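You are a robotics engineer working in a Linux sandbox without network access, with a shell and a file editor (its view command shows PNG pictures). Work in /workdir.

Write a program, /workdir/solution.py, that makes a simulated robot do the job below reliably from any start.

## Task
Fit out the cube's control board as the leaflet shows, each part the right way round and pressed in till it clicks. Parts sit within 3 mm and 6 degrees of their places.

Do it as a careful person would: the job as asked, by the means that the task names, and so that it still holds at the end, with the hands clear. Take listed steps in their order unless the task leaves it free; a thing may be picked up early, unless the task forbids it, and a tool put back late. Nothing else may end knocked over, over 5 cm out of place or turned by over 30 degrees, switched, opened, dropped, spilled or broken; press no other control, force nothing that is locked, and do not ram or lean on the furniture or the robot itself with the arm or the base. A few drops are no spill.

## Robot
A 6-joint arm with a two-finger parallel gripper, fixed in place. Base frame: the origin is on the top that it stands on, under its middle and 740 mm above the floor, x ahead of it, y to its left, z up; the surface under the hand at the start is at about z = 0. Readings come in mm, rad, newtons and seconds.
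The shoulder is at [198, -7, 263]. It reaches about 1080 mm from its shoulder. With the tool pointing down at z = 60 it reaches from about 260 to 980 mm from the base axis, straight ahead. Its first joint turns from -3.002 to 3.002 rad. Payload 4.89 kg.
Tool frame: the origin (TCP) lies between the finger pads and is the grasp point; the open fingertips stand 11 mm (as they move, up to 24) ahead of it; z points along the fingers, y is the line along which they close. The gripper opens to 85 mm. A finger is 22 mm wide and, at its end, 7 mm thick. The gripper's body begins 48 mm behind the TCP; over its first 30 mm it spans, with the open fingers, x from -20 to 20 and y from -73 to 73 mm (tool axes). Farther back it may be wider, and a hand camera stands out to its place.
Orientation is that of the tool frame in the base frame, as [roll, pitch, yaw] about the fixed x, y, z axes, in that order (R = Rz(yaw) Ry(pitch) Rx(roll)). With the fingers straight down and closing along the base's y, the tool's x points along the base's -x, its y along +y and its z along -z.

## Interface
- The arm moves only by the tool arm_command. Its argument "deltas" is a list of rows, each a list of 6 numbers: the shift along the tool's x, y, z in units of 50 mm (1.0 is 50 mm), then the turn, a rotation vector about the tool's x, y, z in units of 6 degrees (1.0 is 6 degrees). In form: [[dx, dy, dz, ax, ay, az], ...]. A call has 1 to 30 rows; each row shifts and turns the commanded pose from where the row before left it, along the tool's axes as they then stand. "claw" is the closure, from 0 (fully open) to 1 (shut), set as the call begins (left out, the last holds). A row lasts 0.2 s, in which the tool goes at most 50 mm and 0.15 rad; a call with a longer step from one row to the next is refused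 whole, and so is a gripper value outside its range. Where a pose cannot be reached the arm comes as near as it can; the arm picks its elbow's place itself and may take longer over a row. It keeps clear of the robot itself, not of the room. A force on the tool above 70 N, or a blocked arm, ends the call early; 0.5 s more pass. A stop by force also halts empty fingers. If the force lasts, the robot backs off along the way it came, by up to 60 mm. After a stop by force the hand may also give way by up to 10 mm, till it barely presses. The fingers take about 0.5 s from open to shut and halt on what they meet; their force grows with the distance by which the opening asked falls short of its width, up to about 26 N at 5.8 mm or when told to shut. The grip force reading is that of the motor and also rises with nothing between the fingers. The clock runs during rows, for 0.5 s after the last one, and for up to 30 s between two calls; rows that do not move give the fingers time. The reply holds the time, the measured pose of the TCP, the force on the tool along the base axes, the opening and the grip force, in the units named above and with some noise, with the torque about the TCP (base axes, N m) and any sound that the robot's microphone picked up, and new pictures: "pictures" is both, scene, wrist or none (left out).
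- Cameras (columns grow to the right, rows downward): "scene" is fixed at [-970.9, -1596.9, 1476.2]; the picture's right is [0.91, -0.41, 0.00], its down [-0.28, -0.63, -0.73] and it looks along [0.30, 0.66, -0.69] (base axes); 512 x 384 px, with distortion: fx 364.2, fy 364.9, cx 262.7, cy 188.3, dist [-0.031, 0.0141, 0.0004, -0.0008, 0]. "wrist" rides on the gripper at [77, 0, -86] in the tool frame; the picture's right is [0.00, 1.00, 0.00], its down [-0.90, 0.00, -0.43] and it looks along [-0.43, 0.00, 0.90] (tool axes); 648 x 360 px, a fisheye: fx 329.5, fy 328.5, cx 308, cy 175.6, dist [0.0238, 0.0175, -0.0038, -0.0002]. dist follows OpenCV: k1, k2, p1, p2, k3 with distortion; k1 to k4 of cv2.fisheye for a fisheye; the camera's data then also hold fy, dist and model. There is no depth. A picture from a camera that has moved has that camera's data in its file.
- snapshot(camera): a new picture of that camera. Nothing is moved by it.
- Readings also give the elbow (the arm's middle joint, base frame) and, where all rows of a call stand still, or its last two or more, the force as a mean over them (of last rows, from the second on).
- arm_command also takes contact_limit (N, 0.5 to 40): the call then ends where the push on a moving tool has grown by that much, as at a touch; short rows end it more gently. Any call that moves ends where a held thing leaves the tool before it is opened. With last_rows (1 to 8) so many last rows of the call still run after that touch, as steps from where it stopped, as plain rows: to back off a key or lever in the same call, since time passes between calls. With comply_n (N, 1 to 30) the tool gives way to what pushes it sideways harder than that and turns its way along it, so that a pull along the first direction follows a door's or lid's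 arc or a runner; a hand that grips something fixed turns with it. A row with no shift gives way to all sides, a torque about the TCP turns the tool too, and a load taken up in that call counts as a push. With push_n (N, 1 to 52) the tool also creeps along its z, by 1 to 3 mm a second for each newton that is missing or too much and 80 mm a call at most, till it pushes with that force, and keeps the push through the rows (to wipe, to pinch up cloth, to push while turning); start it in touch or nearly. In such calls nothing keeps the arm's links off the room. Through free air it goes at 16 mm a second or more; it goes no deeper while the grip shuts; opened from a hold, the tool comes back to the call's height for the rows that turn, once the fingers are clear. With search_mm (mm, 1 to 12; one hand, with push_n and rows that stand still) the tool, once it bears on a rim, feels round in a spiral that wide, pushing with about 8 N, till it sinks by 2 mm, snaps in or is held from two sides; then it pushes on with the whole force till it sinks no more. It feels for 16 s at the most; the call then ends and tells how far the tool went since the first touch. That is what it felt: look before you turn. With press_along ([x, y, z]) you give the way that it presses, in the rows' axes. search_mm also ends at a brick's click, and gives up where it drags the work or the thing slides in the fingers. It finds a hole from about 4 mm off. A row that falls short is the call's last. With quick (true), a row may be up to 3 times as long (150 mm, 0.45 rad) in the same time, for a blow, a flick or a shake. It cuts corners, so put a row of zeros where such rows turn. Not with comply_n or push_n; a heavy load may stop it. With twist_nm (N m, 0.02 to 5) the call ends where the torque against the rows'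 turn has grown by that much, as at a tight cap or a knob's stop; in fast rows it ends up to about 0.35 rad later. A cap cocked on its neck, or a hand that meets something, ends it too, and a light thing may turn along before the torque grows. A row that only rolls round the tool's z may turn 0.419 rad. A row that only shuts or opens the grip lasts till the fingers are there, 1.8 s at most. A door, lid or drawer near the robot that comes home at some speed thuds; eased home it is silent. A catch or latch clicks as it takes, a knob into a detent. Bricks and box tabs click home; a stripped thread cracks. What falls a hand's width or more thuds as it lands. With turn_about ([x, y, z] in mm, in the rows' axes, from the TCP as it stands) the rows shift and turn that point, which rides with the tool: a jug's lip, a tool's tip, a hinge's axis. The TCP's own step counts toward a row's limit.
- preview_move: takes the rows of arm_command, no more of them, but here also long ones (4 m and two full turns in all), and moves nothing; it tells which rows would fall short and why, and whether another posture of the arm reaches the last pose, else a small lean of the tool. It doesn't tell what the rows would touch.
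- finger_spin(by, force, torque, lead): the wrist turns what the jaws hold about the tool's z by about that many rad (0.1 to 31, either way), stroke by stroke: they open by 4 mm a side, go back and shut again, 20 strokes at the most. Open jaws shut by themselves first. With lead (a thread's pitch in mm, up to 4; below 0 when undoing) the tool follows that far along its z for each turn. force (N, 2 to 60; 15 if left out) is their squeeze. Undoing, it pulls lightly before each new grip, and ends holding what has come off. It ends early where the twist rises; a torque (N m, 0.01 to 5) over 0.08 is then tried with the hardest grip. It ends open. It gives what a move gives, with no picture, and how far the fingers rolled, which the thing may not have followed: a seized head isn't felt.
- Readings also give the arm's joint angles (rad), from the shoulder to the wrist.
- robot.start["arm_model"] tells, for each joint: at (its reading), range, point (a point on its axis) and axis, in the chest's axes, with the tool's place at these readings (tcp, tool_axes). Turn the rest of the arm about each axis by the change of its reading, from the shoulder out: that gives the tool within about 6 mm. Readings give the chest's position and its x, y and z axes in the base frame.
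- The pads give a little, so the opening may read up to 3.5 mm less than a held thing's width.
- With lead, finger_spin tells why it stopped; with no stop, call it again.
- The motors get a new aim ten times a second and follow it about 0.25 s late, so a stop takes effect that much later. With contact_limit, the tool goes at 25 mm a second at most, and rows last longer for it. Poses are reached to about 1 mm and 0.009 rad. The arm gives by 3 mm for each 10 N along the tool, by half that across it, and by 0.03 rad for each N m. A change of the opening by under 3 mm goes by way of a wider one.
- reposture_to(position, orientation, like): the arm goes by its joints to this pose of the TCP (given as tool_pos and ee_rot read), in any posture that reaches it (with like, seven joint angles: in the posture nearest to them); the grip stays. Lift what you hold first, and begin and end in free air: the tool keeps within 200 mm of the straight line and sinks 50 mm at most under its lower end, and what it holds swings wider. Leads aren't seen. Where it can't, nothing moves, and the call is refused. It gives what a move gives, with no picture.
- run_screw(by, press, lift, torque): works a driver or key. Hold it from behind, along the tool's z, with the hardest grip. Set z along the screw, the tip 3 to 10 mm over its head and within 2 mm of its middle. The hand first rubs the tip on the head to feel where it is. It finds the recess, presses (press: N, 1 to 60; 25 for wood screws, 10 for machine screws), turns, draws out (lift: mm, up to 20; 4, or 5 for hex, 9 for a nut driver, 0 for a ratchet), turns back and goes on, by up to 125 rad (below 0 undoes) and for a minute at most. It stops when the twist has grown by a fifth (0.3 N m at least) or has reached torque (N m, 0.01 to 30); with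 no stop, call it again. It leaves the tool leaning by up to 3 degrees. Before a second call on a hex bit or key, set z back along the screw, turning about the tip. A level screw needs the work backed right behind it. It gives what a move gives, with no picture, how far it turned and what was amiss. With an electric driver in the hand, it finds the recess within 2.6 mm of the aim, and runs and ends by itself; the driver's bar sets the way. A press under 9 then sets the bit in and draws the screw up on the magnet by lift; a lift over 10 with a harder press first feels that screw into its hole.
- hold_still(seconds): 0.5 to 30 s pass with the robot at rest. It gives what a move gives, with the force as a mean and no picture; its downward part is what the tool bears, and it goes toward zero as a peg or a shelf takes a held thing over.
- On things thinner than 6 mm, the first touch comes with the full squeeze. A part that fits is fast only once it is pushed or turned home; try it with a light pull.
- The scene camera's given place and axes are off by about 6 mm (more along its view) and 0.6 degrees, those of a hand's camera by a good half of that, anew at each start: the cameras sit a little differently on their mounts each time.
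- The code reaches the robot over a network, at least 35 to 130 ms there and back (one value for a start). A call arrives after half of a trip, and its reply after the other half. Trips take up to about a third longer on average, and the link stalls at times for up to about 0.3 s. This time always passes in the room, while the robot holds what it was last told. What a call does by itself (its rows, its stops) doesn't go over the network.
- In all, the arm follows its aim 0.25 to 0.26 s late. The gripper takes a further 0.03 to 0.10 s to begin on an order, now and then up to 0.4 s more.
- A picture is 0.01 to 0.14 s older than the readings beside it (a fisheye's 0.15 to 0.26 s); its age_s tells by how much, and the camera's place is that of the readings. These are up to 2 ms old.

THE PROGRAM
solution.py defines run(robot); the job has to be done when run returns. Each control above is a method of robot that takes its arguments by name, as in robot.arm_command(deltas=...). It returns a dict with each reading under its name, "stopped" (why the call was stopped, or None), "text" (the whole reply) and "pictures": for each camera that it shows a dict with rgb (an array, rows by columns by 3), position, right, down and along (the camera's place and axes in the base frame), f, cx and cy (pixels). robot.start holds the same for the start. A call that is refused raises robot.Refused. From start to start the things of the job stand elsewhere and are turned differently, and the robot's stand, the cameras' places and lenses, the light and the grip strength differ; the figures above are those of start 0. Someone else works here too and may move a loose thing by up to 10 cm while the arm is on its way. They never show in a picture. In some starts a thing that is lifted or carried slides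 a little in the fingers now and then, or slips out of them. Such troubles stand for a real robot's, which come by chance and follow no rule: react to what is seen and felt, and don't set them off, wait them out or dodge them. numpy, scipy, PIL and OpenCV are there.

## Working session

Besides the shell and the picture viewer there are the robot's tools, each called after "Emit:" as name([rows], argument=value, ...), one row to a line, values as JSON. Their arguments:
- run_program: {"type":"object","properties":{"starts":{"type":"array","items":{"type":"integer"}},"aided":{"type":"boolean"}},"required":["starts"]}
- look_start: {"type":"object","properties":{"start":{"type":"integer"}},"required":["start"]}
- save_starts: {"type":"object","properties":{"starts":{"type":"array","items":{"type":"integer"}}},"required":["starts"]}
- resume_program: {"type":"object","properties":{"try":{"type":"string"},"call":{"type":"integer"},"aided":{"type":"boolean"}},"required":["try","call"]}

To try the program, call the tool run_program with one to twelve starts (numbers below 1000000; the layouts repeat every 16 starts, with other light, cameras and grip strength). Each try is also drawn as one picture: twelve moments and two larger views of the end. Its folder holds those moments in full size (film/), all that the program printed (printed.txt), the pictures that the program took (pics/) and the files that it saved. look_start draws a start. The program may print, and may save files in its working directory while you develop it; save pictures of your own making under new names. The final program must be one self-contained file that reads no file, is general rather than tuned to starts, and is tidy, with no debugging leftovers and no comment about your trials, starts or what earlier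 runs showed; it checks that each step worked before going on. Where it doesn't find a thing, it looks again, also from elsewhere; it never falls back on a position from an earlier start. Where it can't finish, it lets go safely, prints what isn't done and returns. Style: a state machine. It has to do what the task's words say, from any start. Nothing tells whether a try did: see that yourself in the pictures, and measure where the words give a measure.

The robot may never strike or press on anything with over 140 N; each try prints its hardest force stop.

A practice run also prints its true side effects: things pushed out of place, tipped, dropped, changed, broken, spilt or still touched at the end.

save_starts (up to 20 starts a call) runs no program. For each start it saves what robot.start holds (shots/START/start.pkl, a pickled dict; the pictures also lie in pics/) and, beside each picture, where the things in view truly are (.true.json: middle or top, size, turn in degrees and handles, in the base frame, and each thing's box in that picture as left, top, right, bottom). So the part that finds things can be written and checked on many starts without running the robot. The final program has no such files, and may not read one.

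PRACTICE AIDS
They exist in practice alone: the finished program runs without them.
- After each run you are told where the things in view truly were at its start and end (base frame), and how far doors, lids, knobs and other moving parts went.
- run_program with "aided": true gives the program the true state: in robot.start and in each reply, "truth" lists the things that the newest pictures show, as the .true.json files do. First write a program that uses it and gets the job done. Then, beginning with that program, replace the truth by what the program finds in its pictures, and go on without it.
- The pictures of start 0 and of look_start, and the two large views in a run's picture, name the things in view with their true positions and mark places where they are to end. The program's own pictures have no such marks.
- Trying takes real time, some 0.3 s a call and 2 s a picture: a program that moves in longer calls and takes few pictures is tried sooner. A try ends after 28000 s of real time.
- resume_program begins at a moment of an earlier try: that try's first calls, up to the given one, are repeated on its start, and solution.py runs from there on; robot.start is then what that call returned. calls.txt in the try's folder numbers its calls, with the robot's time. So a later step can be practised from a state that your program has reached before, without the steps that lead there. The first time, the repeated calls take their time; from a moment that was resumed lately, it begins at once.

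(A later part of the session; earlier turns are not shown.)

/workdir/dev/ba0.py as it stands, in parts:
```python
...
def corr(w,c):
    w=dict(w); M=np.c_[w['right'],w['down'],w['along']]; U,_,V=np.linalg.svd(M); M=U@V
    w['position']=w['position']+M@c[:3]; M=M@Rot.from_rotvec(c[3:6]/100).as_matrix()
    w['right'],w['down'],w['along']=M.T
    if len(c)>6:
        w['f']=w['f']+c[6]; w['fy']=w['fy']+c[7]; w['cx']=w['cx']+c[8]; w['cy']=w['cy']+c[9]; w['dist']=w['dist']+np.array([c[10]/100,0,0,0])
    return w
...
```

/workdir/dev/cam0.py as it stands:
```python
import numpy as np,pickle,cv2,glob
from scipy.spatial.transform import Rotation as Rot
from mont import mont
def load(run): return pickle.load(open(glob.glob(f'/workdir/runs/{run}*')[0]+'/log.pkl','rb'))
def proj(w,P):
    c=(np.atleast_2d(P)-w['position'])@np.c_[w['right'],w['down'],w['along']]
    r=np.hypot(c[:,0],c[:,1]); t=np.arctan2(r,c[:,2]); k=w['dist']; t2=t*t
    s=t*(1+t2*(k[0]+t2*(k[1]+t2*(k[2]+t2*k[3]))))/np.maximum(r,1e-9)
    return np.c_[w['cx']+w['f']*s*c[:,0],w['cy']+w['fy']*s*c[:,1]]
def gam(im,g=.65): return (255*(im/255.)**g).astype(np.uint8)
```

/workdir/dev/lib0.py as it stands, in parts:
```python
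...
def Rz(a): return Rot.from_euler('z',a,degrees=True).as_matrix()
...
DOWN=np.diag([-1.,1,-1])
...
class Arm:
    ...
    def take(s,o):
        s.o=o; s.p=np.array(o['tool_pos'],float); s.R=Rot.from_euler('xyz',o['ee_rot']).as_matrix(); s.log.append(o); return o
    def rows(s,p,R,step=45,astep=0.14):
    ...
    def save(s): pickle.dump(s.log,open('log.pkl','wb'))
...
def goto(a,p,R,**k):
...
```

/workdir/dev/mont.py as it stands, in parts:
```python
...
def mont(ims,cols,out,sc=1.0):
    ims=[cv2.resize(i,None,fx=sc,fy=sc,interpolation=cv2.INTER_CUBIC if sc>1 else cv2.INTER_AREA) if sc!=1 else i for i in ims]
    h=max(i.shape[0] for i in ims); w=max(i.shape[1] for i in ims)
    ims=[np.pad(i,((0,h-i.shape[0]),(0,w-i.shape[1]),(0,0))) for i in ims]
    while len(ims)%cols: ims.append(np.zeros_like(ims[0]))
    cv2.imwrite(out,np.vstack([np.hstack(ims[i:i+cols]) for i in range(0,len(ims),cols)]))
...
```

View /workdir/pics/a.png

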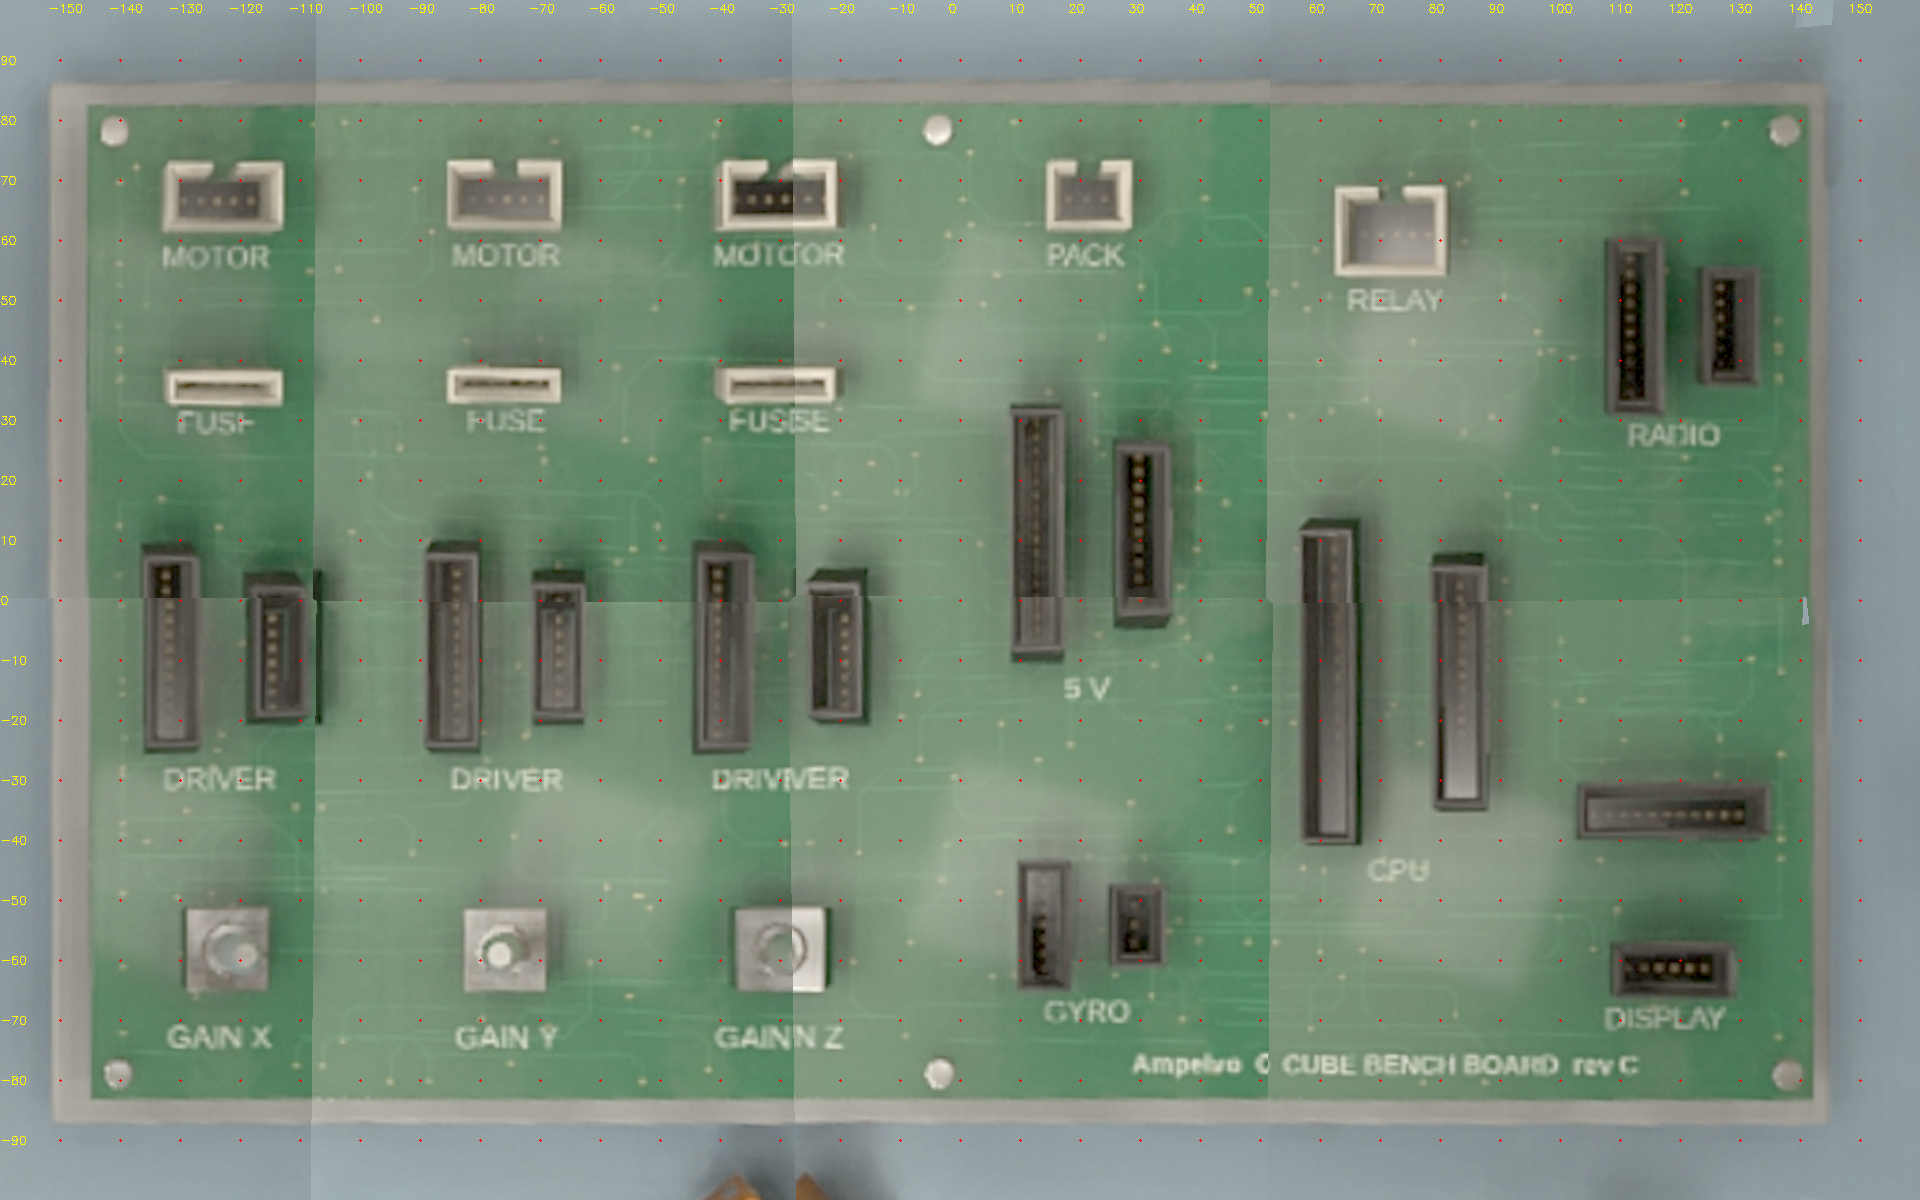

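View /workdir/pics/b.png

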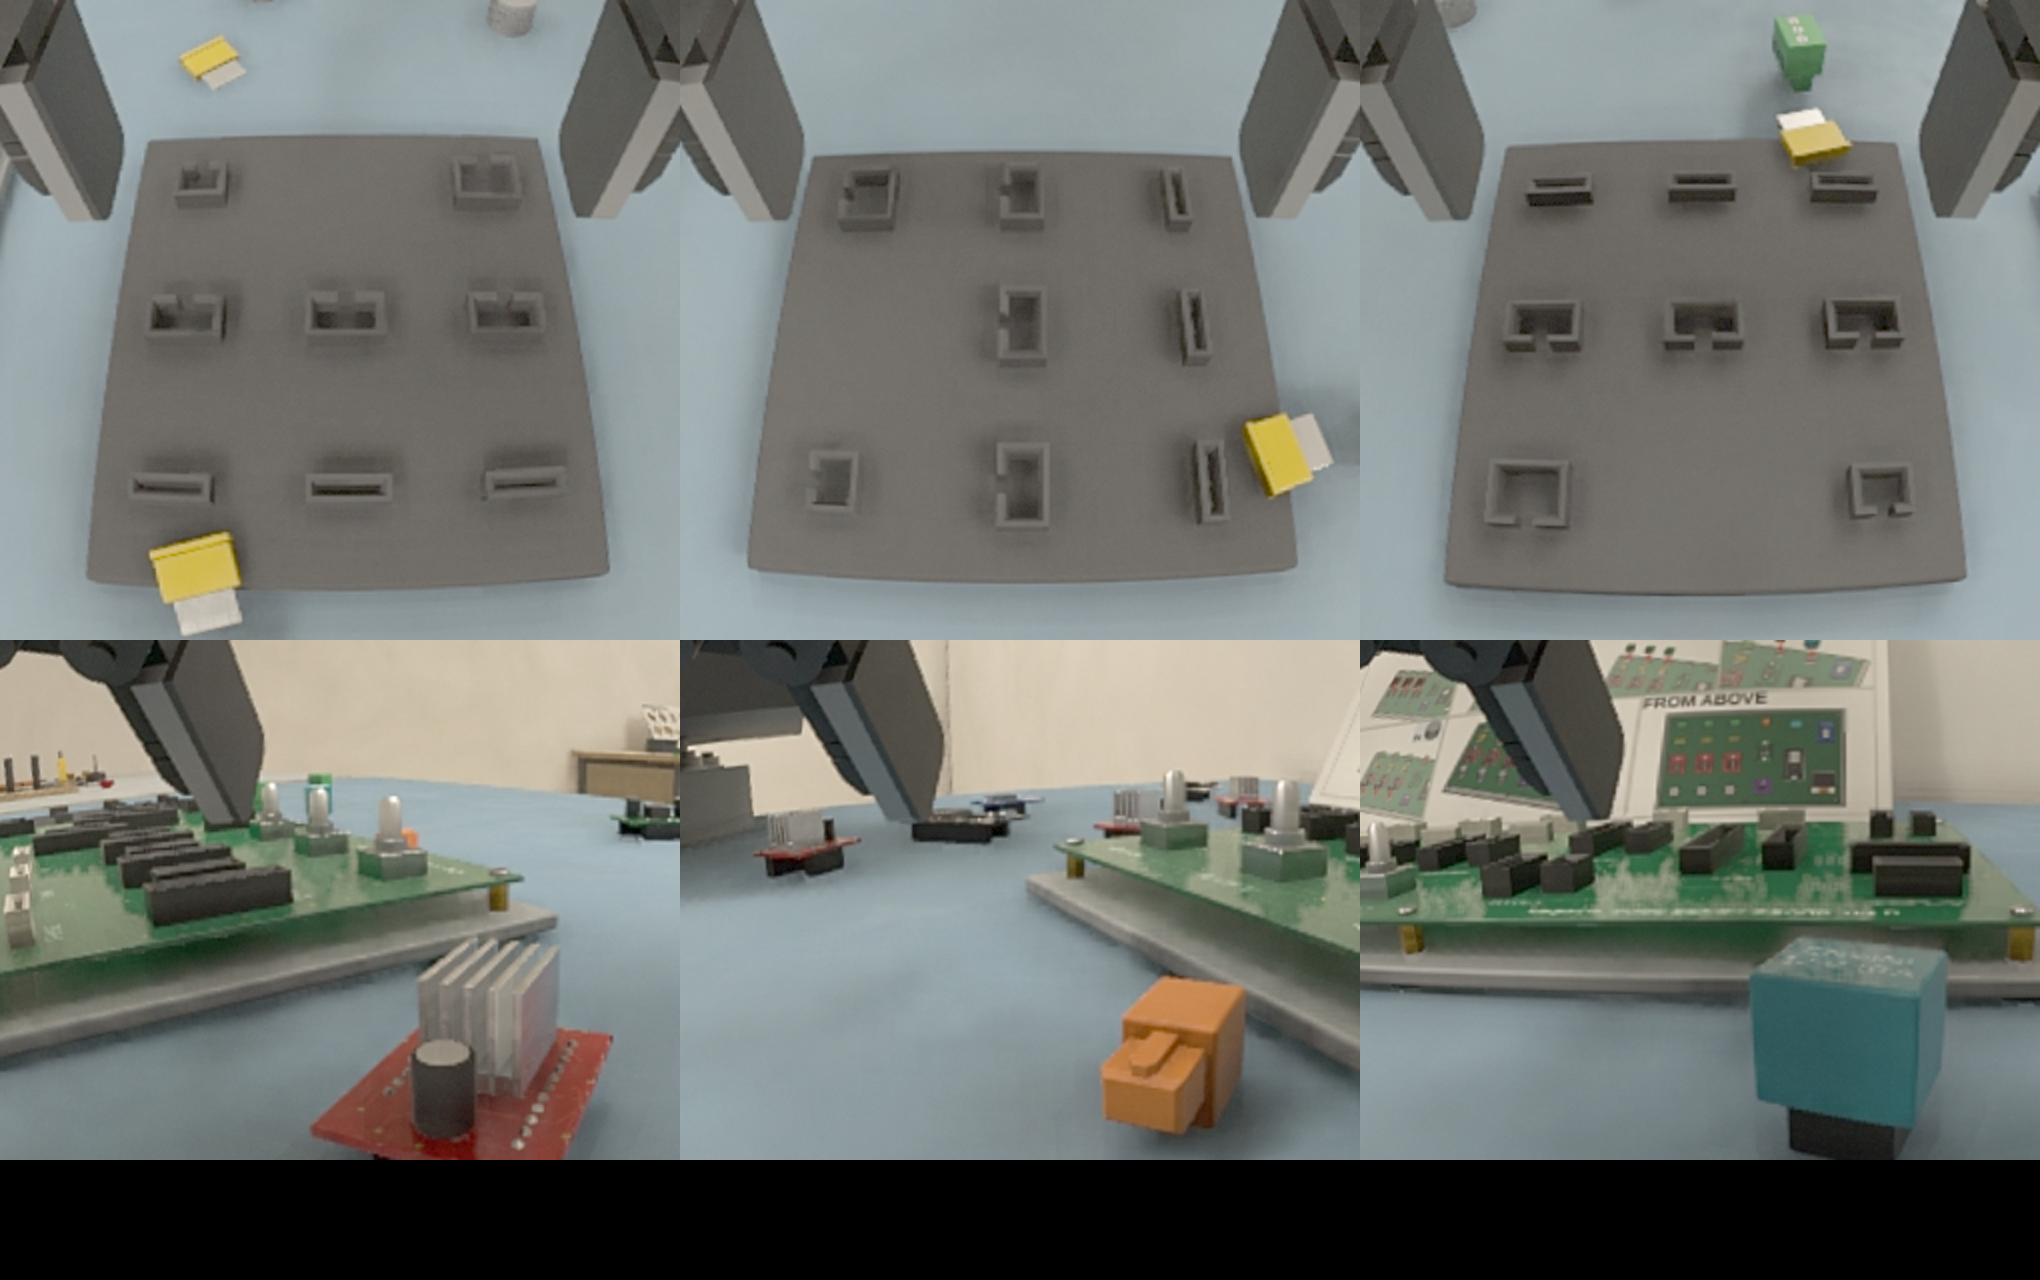

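```bash
mkdir -p /workdir/src; cd /workdir/dev; cat > vis0.py <<'EOF'
import numpy as np, cv2
from scipy.spatial.transform import Rotation as Rot
from ba0 import corr,proj,load,mont,gam
F32=np.float32
def unit(v): return v/np.linalg.norm(v)
def box(m,x,y,z0,z1,sx,sy): return (m,False,(x-sx/2,y-sy/2,z0),(x+sx/2,y+sy/2,z1))
def cyl(m,x,y,z0,z1,d): return (m,True,(x-d/2,y-d/2,z0),(x+d/2,y+d/2,z1))
CORN=np.array([[i,j,k] for i in (0,1) for j in (0,1) for k in (0,1)])
class Model:
    def __init__(s,solids):
        s.mat=[p[0] for p in solids]; s.round=[p[1] for p in solids]
        s.lo=np.array([p[2] for p in solids],float); s.hi=np.array([p[3] for p in solids],float)
        s.corners=s.lo[:,None]+CORN*(s.hi-s.lo)[:,None]
class Patch:
    def __init__(s,w,c,r,step):
        s.o=w['position']; d=np.linalg.norm(c-s.o); a=(c-s.o)/d
        rt=unit(np.cross(-w['down']+.3*w['right'],a)); s.B=np.array([rt,np.cross(a,rt),a])
        s.n=n=int(2*r/step); s.F=d/step; s.g=((np.arange(n)-(n-1)/2)/s.F).astype(F32); s.step=step
        rays=a+s.g[None,:,None]*s.B[0]+s.g[:,None,None]*s.B[1]
        uv=proj(w,s.o+rays.reshape(-1,3)).reshape(n,n,2).astype(F32)
        s.im=cv2.remap(w['rgb'].astype(F32),uv,None,cv2.INTER_CUBIC,borderMode=cv2.BORDER_REPLICATE)
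        m=np.ones((360,648),F32); m[222:,:198]=0; m[222:,410:]=0
        s.valid=cv2.remap(m,uv,None,cv2.INTER_NEAREST); s.sig=max(.8,.85*s.F/330)
def render(m,R,t,p):
    o=R.T@(p.o-t); A=(p.B@R).astype(F32)
    d=A[2][:,None,None]+A[0][:,None,None]*p.g[None,None,:]+A[1][:,None,None]*p.g[None,:,None]
    d[d==0]=1e-9; inv=1/d
    c=(m.corners-o)@A.T; uv=c[...,:2]/c[...,2:]*p.F+(p.n-1)/2
    a=np.clip(uv.min(1),0,p.n).astype(int); b=np.clip(uv.max(1)+2,0,p.n).astype(int)
    lab=np.full((p.n,p.n),3*len(m.mat),np.intp); dep=np.full((p.n,p.n),1e4,F32)
    lo=(m.lo-o).astype(F32)[:,:,None,None]; hi=(m.hi-o).astype(F32)[:,:,None,None]
    for i in range(len(m.mat)):
        sl=np.s_[...,a[i,1]:b[i,1],a[i,0]:b[i,0]]
        t1=lo[i]*inv[sl]; t2=hi[i]*inv[sl]; tn=np.minimum(t1,t2); tf=np.maximum(t1,t2)
        if m.round[i]:
            cx,cy=((lo[i]+hi[i])/2).ravel()[:2]; r=(m.hi[i,0]-m.lo[i,0])/2; dx,dy=d[sl][:2]
            q=dx*dx+dy*dy; side=dx*cy-dy*cx; h=r*r*q-side*side; h=np.sign(h)*np.sqrt(abs(h))/q; mid=(dx*cx+dy*cy)/q
            tn[0]=mid-h; tn[1]=np.where(side>0,tn[0],0); tf[0]=tf[1]=mid+h
        near=tn.max(0); hit=(near<tf.min(0))&(near<dep[sl])
        np.copyto(dep[sl],near,where=hit); np.copyto(lab[sl],3*i+np.where(tn[2]==near,2,tn[1]==near),where=hit)
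    return lab,dep
def blur(a,s): return cv2.GaussianBlur(a,(0,0),s)
def paint(m,lab,p):
    N=3*len(m.mat); fg=(lab<N)
    w=(blur(fg.astype(F32),p.sig)<.03)*p.valid+1e-5
    bg=blur(p.im*w[...,None],1.3/p.step)/blur(w,1.3/p.step)[...,None]
    n=np.bincount(lab.ravel(),p.valid.ravel(),N+1)[:,None]
    mean=lambda a: np.stack([np.bincount(lab.ravel(),(a[...,k]*p.valid).ravel(),N+1) for k in range(3)],1)/np.maximum(n,1)
    col=mean(p.im)
    for _ in range(3): col=np.clip(col+mean(p.im-blur(np.where(fg[...,None],col.astype(F32)[lab],bg),p.sig)),0,290)
    return col.astype(F32),bg
def pred(m,lab,col,bg,p): return blur(np.where((lab<3*len(m.mat))[...,None],col[lab],bg),p.sig)
def overlay(m,R,t,p,size=320):
    lab,_=render(m,R,t,p); im=gam(np.clip(p.im,0,255))[...,::-1].copy()
    e=(lab!=np.roll(lab,1,0))|(lab!=np.roll(lab,1,1)); im[e]=im[e]//2+np.array((127,0,127),np.uint8)
    return cv2.resize(im,(size,size),interpolation=cv2.INTER_AREA)
def fitdims(fn,P,patches,its=6,h=.2,prior=.02):
    keys=list(P); x=np.array([P[k] for k in keys],float); x0=x.copy()
    for it in range(its):
        H=np.zeros((len(x),len(x))); g=np.zeros(len(x))
        for p in patches:
            sig=p.sig; im=p.im
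            m,R,t=fn(**dict(zip(keys,x))); lab,_=render(m,R,t,p); col,bg=paint(m,lab,p)
            ex=(.6 if it<its//2 else .1)/p.step
            pr=blur(pred(m,lab,col,bg,p),ex); r=blur(p.im,ex)-pr
            G=blur((np.gradient(pr,axis=0)**2+np.gradient(pr,axis=1)**2).sum(2),3*p.sig)/p.step**2
            w=np.sqrt(p.valid/(G+15**2)/(1+(r*r).sum(2)/(G*.5+200)))[...,None]*p.step
            J=[]
            for k in range(len(x)):
                o=[]
                for sg in (1,-1):
                    y=x.copy(); y[k]+=sg*h; m,R,t=fn(**dict(zip(keys,y))); l=render(m,R,t,p)[0]; o.append(np.where((l<3*len(m.mat))[...,None],col[l],bg))
                J.append((blur(o[0]-o[1],np.hypot(ex,p.sig))*w/(2*h))[::2,::2].ravel())
            J=np.array(J); H+=4*J@J.T; g+=4*J@(r*w)[::2,::2].ravel()
        x+=np.clip(1.2*np.linalg.solve(H+np.eye(len(x))*(prior+.3),g-prior*(x-x0)),-1,1)
    P=dict(zip(keys,x)); print(' '.join(f'{k}={v:.2f}' for k,v in P.items())); return P
def pose(x,y,z,a,R0=np.eye(3),c=(0,0,0),k=3):
    R=Rot.from_euler('z',a*k,degrees=True).as_matrix()@R0
    return R,np.array([x,y,z])-R@np.array(c,float)
CAL0=np.array([0.48,-1.46,2.11,-0.77,-0.42,0.51,0.67,0.65,-2.43,-0.52,-0.15])
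EOF
cat > dims1.py <<'EOF'
from vis0 import *
L=load('004'); ims=[]
def go(name,fn,P,idx,c,r,step=.14):
    ps=[Patch(corr(L[i]['pictures']['wrist'],CAL0),np.array(c,float),r,step) for i in idx]
    print(name,end=': '); P=fitdims(fn,P,ps,8); ims.extend(overlay(*fn(**P),p) for p in ps); return P
def block(n,w,d,h,ph,pw,pd,py,kw,kd,sy,hz,hh):
    return Model([box('g',0,0,ph,h,w,d),box('g',0,py,0,ph,pw,pd),box('g',0,py+pd/2+kd/2,0.5,ph,kw,kd)]+[cyl('s',5*(i-(n-1)/2),sy,h,h+.1,3.6) for i in range(n)]+[box('k',5*(i-(n-1)/2),-d/2,hz-hh/2,hz+hh/2,3.2,.1) for i in range(n)])
go('green',lambda x,y,a,**k:(block(3,**k),*pose(x,y,0,a)),dict(x=159,y=-713,a=11/3,w=17,d=14,h=24,ph=9,pw=15,pd=7,py=1.5,kw=3,kd=2,sy=-1.5,hz=14,hh=5),[70,71,72,73,74],(159,-713,12),20)
RX=Rot.from_euler('x',90,degrees=True).as_matrix()
go('orange',lambda x,y,z,a,**k:(block(2,hz=14,hh=5,**k),*pose(x,y,z,a,RX,(0,0,12))),dict(x=184,y=-451,z=7,a=129/3,w=12,d=14,h=24,ph=9,pw=10,pd=7,py=1.5,kw=3,kd=2,sy=-1.5),[59,60,61,63],(184,-451,7),20)
go('relay',lambda x,y,a,w,d,h,ph,pw,pd,py,kd:(Model([box('g',0,0,ph,h,w,d),box('k',0,py,0,ph,pw,pd),box('k',0,py+pd/2+kd/2,0.5,ph,3,kd)]),*pose(x,y,0,a)),dict(x=162,y=-586,a=-108/3,w=20,d=16,h=26,ph=9,pw=14,pd=10,py=0,kd=2),[64,66,67,68],(162,-586,13),22)
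go('fuse',lambda x,y,z,a,tl,w,d,h,ph,pw,pd,cw,cd,ch:(Model([box('y',0,0,ph,h-ch,w,d),box('y',0,0,h-ch,h,cw,cd),box('s',0,0,0,ph,pw,pd)]),*pose(x,y,z,a,Rot.from_euler('x',tl*4,degrees=True).as_matrix(),(0,0,10.5))),dict(x=376,y=-700,z=2.2,a=127/3,tl=86/4,w=18.5,d=4,h=21,ph=9,pw=15,pd=1,cw=19,cd=5.2,ch=2),[76,77,78,79,80],(376,-700,3),18)
go('knob',lambda x,y,d,h:(Model([cyl('y',0,0,0,h,d)]),*pose(x,y,0,0)),dict(x=426,y=-715,d=18,h=16),[81,83,84,85],(426,-715,8),18)
mont(ims,6,'../pics/a.png')
EOF
time python3 dims1.py
```

```text
green: x=158.63 y=-712.99 a=3.60 w=16.84 d=13.55 h=22.51 ph=8.19 pw=14.72 pd=8.28 py=1.24 kw=2.25 kd=1.99 sy=-0.92 hz=12.99 hh=5.00
orange: x=184.08 y=-450.72 z=7.59 a=42.99 w=11.78 d=9.99 h=23.62 ph=8.95 pw=9.42 pd=6.06 py=-0.68 kw=3.01 kd=2.63 sy=-2.87
relay: x=161.95 y=-585.51 a=-35.99 w=19.57 d=15.39 h=24.55 ph=8.02 pw=14.02 pd=11.11 py=-0.01 kd=2.75
fuse: x=376.07 y=-700.10 z=1.26 a=42.13 tl=21.59 w=18.16 d=3.12 h=20.47 ph=7.97 pw=14.22 pd=0.58 cw=18.86 cd=4.77 ch=2.02
knob: x=425.31 y=-714.82 d=18.10 h=14.26
real	0m14.914s
user	0m27.640s
sys	0m0.267s
```

View /workdir/pics/a.png

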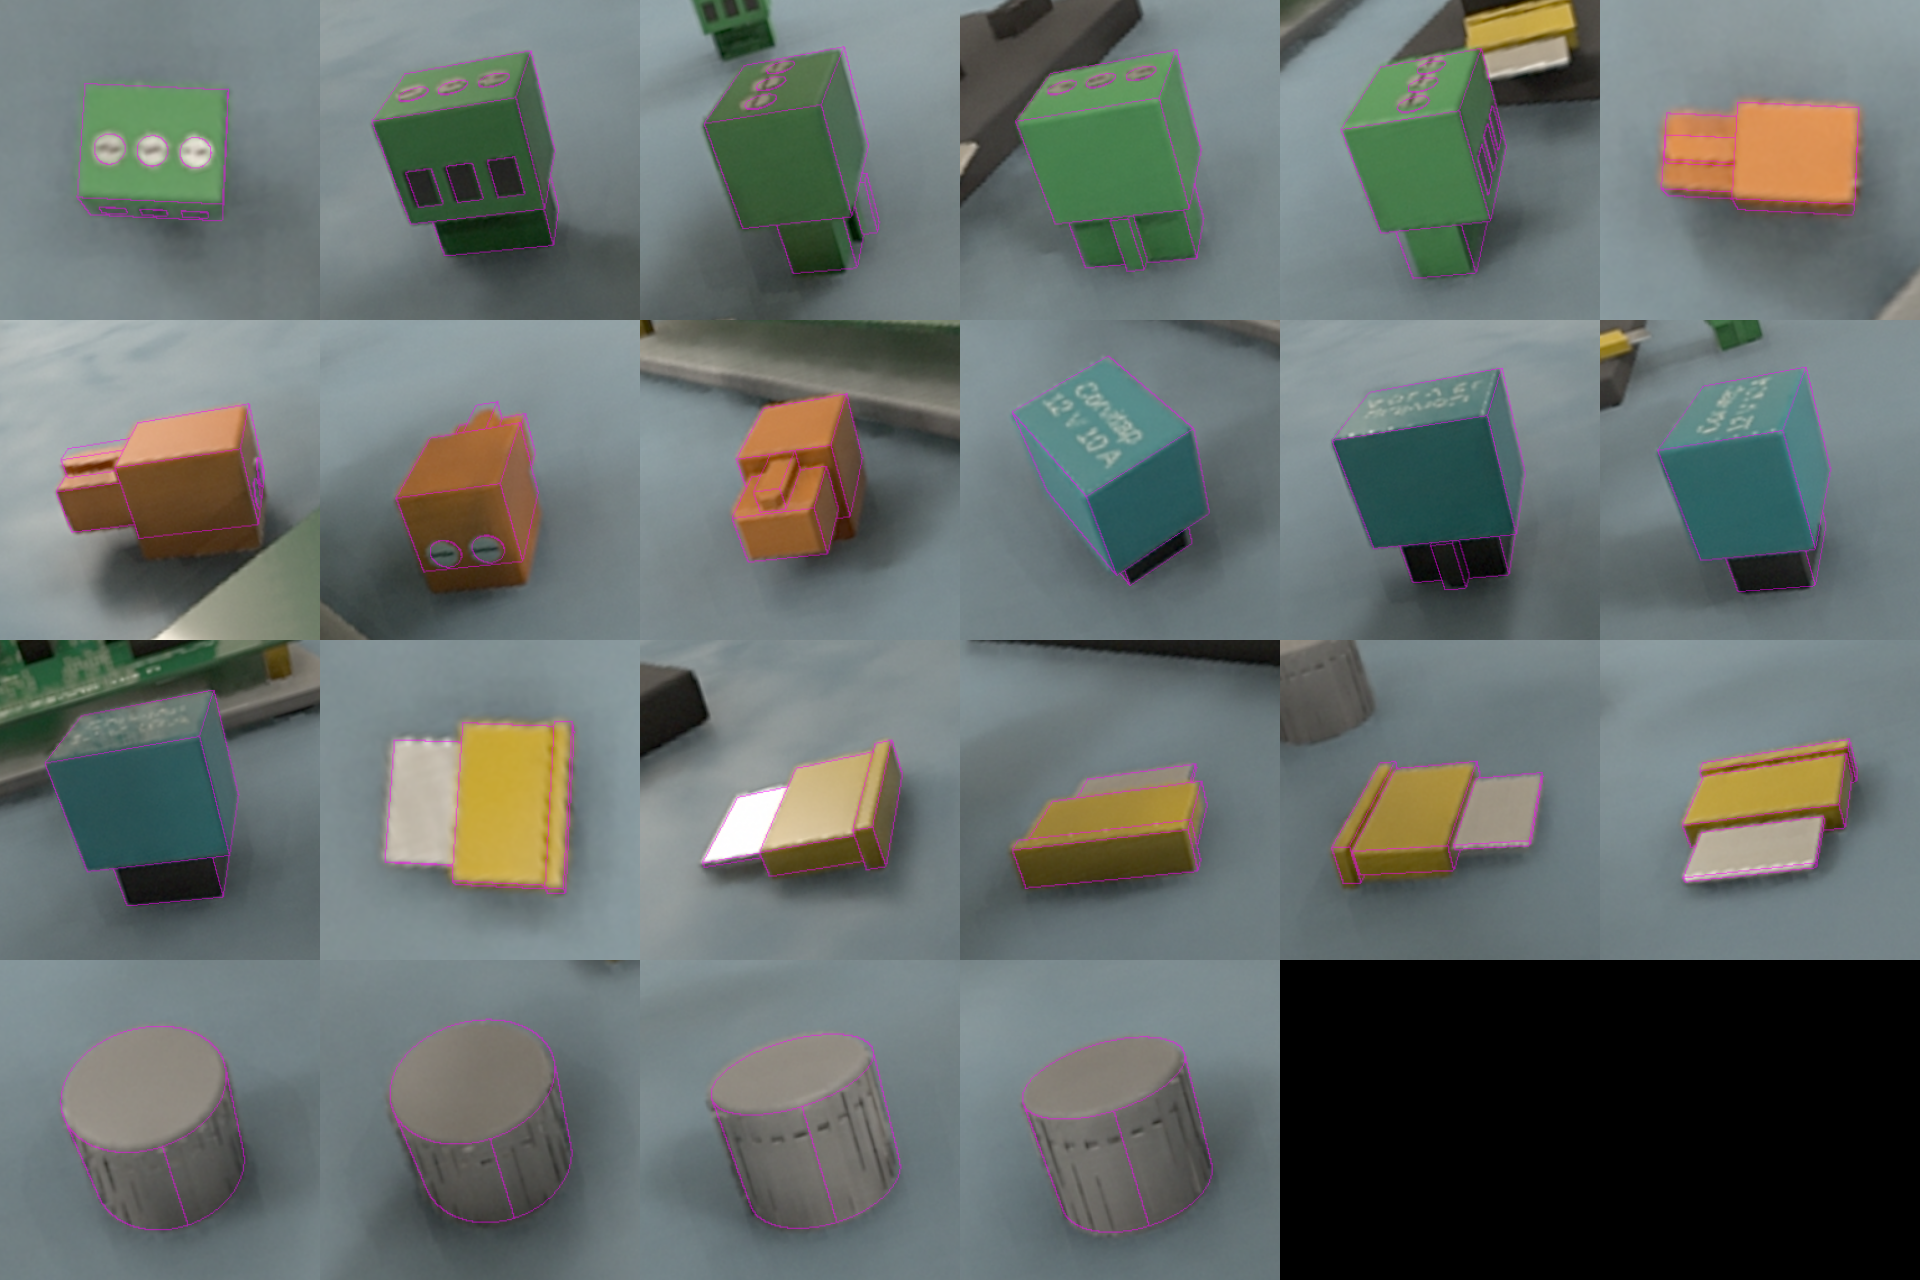

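```bash
cd /workdir; cat >> dev/lib0.py <<'EOF'
STD={'stopped','text','t','tool_pos','ee_rot','ft_force','torque','grip_width','grasp_force','joint angles','elbow',"joints allow a turn about the tool's z of",'chest position','chest axes','truth','pictures','mean force'}
def cmd(a,tag,rows,**k):
    o=a.take(a.r.arm_command(deltas=[list(map(float,r)) for r in rows],**k))
    extra=[l for l in o['text'].split('\n') if l.split(':')[0] not in STD]
    print(len(a.log)-1,tag,o['t'],o['tool_pos'],np.round(np.degrees(o['ee_rot']),2),'F',o.get('mean force',o['ft_force']),'T',o['torque'],'w',o['grip_width'],o['grasp_force'],o['stopped'] or '',extra or '')
    return o
ZERO=[[0]*6]
def shift(a,d,n=1): return [list(a.R.T@np.array(d,float)/50/n)+[0,0,0]]*n
def to(a,p,R,step=45):
    a.cp=a.p.copy(); a.cR=a.R.copy(); return a.rows(p,R,step)
def claw(w): return float(np.clip(1-w/85,0,1))
EOF
cat dev/lib0.py > solution.py; cat >> solution.py <<'EOF'
def run(robot):
    a=Arm(robot)
    goto(a,(100,-520,60),DOWN)
    for i in range(3): cmd(a,'zero',ZERO)
    for i in range(3): cmd(a,'+0.3x',shift(a,(.3,0,0)))
    for i in range(3): cmd(a,'+1x',shift(a,(1,0,0)))
    for i in range(3): cmd(a,'+5x',shift(a,(5,0,0)))
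    for i in range(3):
        cmd(a,'-30y',shift(a,(0,-30,0))); cmd(a,'zero',ZERO)
    for i in range(3): cmd(a,'to 100 -520 50',to(a,(100,-520,50),DOWN))
    for w in (85,60,40,20,0):
        cmd(a,f'open{w}',ZERO*2,claw=claw(w),pictures='wrist')
        cmd(a,'touch',shift(a,(0,0,5-a.p[2]),20),contact_limit=3)
        cmd(a,'still',ZERO*3)
        cmd(a,'down1',shift(a,(0,0,-1))+ZERO*3)
        cmd(a,'down2',shift(a,(0,0,-2))+ZERO*3,pictures='wrist')
        cmd(a,'up',to(a,(100,-520,35),DOWN))
    for name,c,yaw,w,zt,s in (('reg',(34,-428),64,28,5,(21.75,11.8)),('driver',(284,-265),-58,28,5,(-76,-8.3)),('green',(158.6,-713),10.8,17,11,(-76,67.5-1.2)),('relay',(162,-585.5),-108,20,12,(71.8,61.6)),('knob',(425.3,-714.8),-90,18,4,(-76,-58.2))):
        flip=0 if -180<yaw+90<60 else -180
        R=Rz(yaw+90+flip)@DOWN
        goto(a,(*c,80),R,claw=claw(w+16))
        p=(*c,zt+23)
        cmd(a,name+' down',to(a,p,R,20)); cmd(a,'fine',to(a,p,R))
        cmd(a,'grip',ZERO*2,claw=1,pictures='wrist')
        R=Rz(flip)@DOWN; xy=(300+s[1],-480-s[0])
        goto(a,(*xy,zt+23+50),R)
        p=(*xy,zt+23+(41 if name=='knob' else 28))
        cmd(a,f'above {p}',to(a,p,R)); cmd(a,'fine',to(a,p,R),pictures='wrist')
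        cmd(a,'touch',shift(a,(0,0,-20),20),contact_limit=3)
        for i in range(14):
            o=cmd(a,'push',shift(a,(0,0,-1.5))+ZERO*2)
            if o['mean force'][2]>32: break
        cmd(a,'ease',shift(a,(0,0,o['mean force'][2]*.25))+ZERO*2,pictures='wrist')
        cmd(a,'open',ZERO*2,claw=claw(w+8))
        o=cmd(a,'up',shift(a,(0,0,40),2)+ZERO,pictures='wrist')
        print([t for t in o['truth'] if np.hypot(t['centre'][0]-xy[0],t['centre'][1]-xy[1])<12 or t['name']=='control board'])
    a.save()
EOF
```

```text
(no output)
```

Emit:
run_program(starts=[0], aided=true)

```text
start 0: the program ran to its end; ended at 247 s after 172 calls; force stops 0; side effects: none; picture: runs/005_start0/film.png
truly, at the start (base frame, mm): control board middle [300.0, -480.0, 19.0], turned -90.0 degrees; black processor module middle [224.0, -192.0, 7.0], turned 36.0 degrees; green regulator module middle [34.0, -428.0, 11.0], turned 64.0 degrees; purple gyro module middle [378.0, -272.0, 7.0], turned 97.0 degrees; blue radio module middle [328.0, -128.0, 7.0], turned -108.0 degrees; white display module middle [426.0, -91.0, 8.0], turned 124.0 degrees; red driver module middle [392.0, -195.0, 13.0], turned -21.0 degrees; red driver module middle [147.0, -234.0, 13.0], turned -48.0 degrees; red driver module middle [284.0, -265.0, 13.0], turned -58.0 degrees; yellow fuse middle [376.0, -700.0, 2.0], turned 127.0 degrees; yellow fuse middle [427.0, -414.0, 2.0], turned -37.0 degrees; yellow fuse middle [197.0, -713.0, 12.0], turned 106.0 degrees; green terminal block middle [80.0, -764.0, 12.0], turned 114.0 degrees; green terminal block middle [159.0, -713.0, 12.0], turned 11.0 degrees; green terminal block middle [444.0, -923.0, 7.0], turned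 -48.0 degrees; orange terminal block middle [184.0, -451.0, 7.0], turned 129.0 degrees
truly, at the end (base frame, mm): control board middle [300.0, -480.0, 19.0], turned -90.0 degrees; black processor module middle [224.0, -192.0, 7.0], turned 36.0 degrees; green regulator module middle [34.0, -428.0, 11.0], turned 64.0 degrees; blue radio module middle [328.0, -128.0, 7.0], turned -108.0 degrees; white display module middle [426.0, -91.0, 8.0], turned 124.0 degrees; red driver module middle [392.0, -195.0, 13.0], turned -21.0 degrees; red driver module middle [147.0, -234.0, 13.0], turned -48.0 degrees; red driver module middle [292.0, -404.0, 29.0], turned -90.0 degrees; yellow fuse middle [376.0, -700.0, 2.0], turned 127.0 degrees; yellow fuse middle [427.0, -414.0, 2.0], turned -37.0 degrees; yellow fuse middle [197.0, -713.0, 12.0], turned 106.0 degrees; green terminal block middle [367.0, -404.0, 30.0], turned -90.0 degrees; green terminal block middle [444.0, -923.0, 7.0], turned -48.0 degrees; orange terminal block middle [184.0, -451.0, 7.0], turned 129.0 degrees; teal relay middle [362.0, -552.0, 30.0], turned -90.0 degrees; grey knob middle [405.0, -815.0, 8.0], turned -19.0 degrees
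as much as was asked; the commanded pose now lies on the row's line, as far along as the tool got"]
156 push 226.9 [241.3, -403.7, 54.0] [ 1.7997e+02 -1.7000e-01 -1.7991e+02] F [-0.47, 0.0, -0.09] T [0.0, 0.06, -0.04] w 17.4 26.3  
157 push 228.1 [241.3, -403.7, 54.0] [ 1.7997e+02 -1.7000e-01 -1.7991e+02] F [-0.55, 1.57, 5.92] T [0.05, 0.0, -0.06] w 17.4 26.3  
158 push 229.3 [241.3, -403.7, 53.9] [ 1.7997e+02 -1.7000e-01 -1.7991e+02] F [-0.15, 2.99, 11.45] T [0.03, 0.0, 0.01] w 17.4 26.0  
159 push 230.5 [241.3, -403.7, 53.9] [ 1.7997e+02 -1.7000e-01 -1.7991e+02] F [-0.64, 3.68, 14.32] T [0.06, 0.04, 0.05] w 17.4 25.9  
160 push 231.7 [241.2, -403.8, 52.7] [ 1.7997e+02 -6.0000e-02 -1.7991e+02] F [-0.75, 4.11, 15.87] T [0.07, 0.0, -0.04] w 17.4 26.1  
161 push 232.9 [241.3, -403.8, 51.1] [ 1.7997e+02 -6.0000e-02 -1.7991e+02] F [-0.4, 3.89, 15.85] T [0.08, -0.04, -0.04] w 17.4 25.3  
162 push 234.1 [241.4, -404.0, 49.2] [ 1.7997e+02 -1.7000e-01 -1.7991e+02] F [-0.62, 3.89, 15.6] T [0.07, 0.04, -0.01] w 17.4 25.5  
163 push 235.3 [241.3, -403.8, 47.5] [ 1.7997e+02 -6.0000e-02 -1.7991e+02] F [-0.72, 4.24, 14.99] T [0.1, -0.04, -0.03] w 17.4 26.2  
164 push 236.5 [241.4, -403.8, 46.3] [-1.7991e+02 -6.0000e-02 -1.7991e+02] F [-0.83, 4.45, 15.55] T [0.07, -0.03, -0.02] w 17.4 26.1  
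165 push 237.7 [241.4, -403.9, 45.4] [-1.7991e+02 -6.0000e-02 -1.7991e+02] F [-0.85, 4.23, 15.13] T [0.05, -0.01, 0.01] w 17.4 25.4  
166 push 238.9 [241.4, -404.1, 43.8] [-1.7991e+02 -6.0000e-02 -1.7991e+02] F [-0.35, 4.15, 14.95] T [0.0, 0.02, 0.01] w 17.4 25.8  
167 push 240.1 [241.4, -403.7, 42.5] [ 1.7997e+02 -6.0000e-02 -1.7991e+02] F [-0.76, 3.99, 16.23] T [0.07, 0.0, 0.01] w 17.4 26.1  
168 push 241.3 [241.4, -403.7, 42.4] [-1.7991e+02 -6.0000e-02 -1.7991e+02] F [-1.26, 5.14, 20.32] T [0.05, 0.0, -0.02] w 17.4 26.0  
169 push 242.5 [241.4, -403.7, 42.3] [-1.7991e+02 -6.0000e-02 -1.7991e+02] F [-1.22, 5.74, 23.14] T [0.1, -0.01, -0.04] w 17.4 25.9  
170 ease 243.7 [241.3, -403.7, 42.2] [-1.7991e+02 -1.7000e-01 -1.7991e+02] F [-0.01, 2.04, 8.83] T [-0.01, 0.01, -0.04] w 17.4 25.3  
171 open 245.3 [241.3, -403.7, 42.2] [ 1.7997e+02 -1.7000e-01 -1.7991e+02] F [-0.09, -0.14, 0.01] T [0.01, 0.03, -0.02] w 25.9 0.1  
172 up 246.5 [241.0, -402.8, 79.3] [ 1.7997e+02 -1.7000e-01 -1.7991e+02] F [0.0, 0.4, 0.2] T [0.01, -0.03, -0.02] w 25.9 0.0  
[{'name': 'control board', 'centre': [300.0, -480.0, 19.0], 'size': [304.0, 184.0, 38.0], 'yaw': -90.0, 'tilt': 0, 'foot_top_z': [0.0, 38.0]}]
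```

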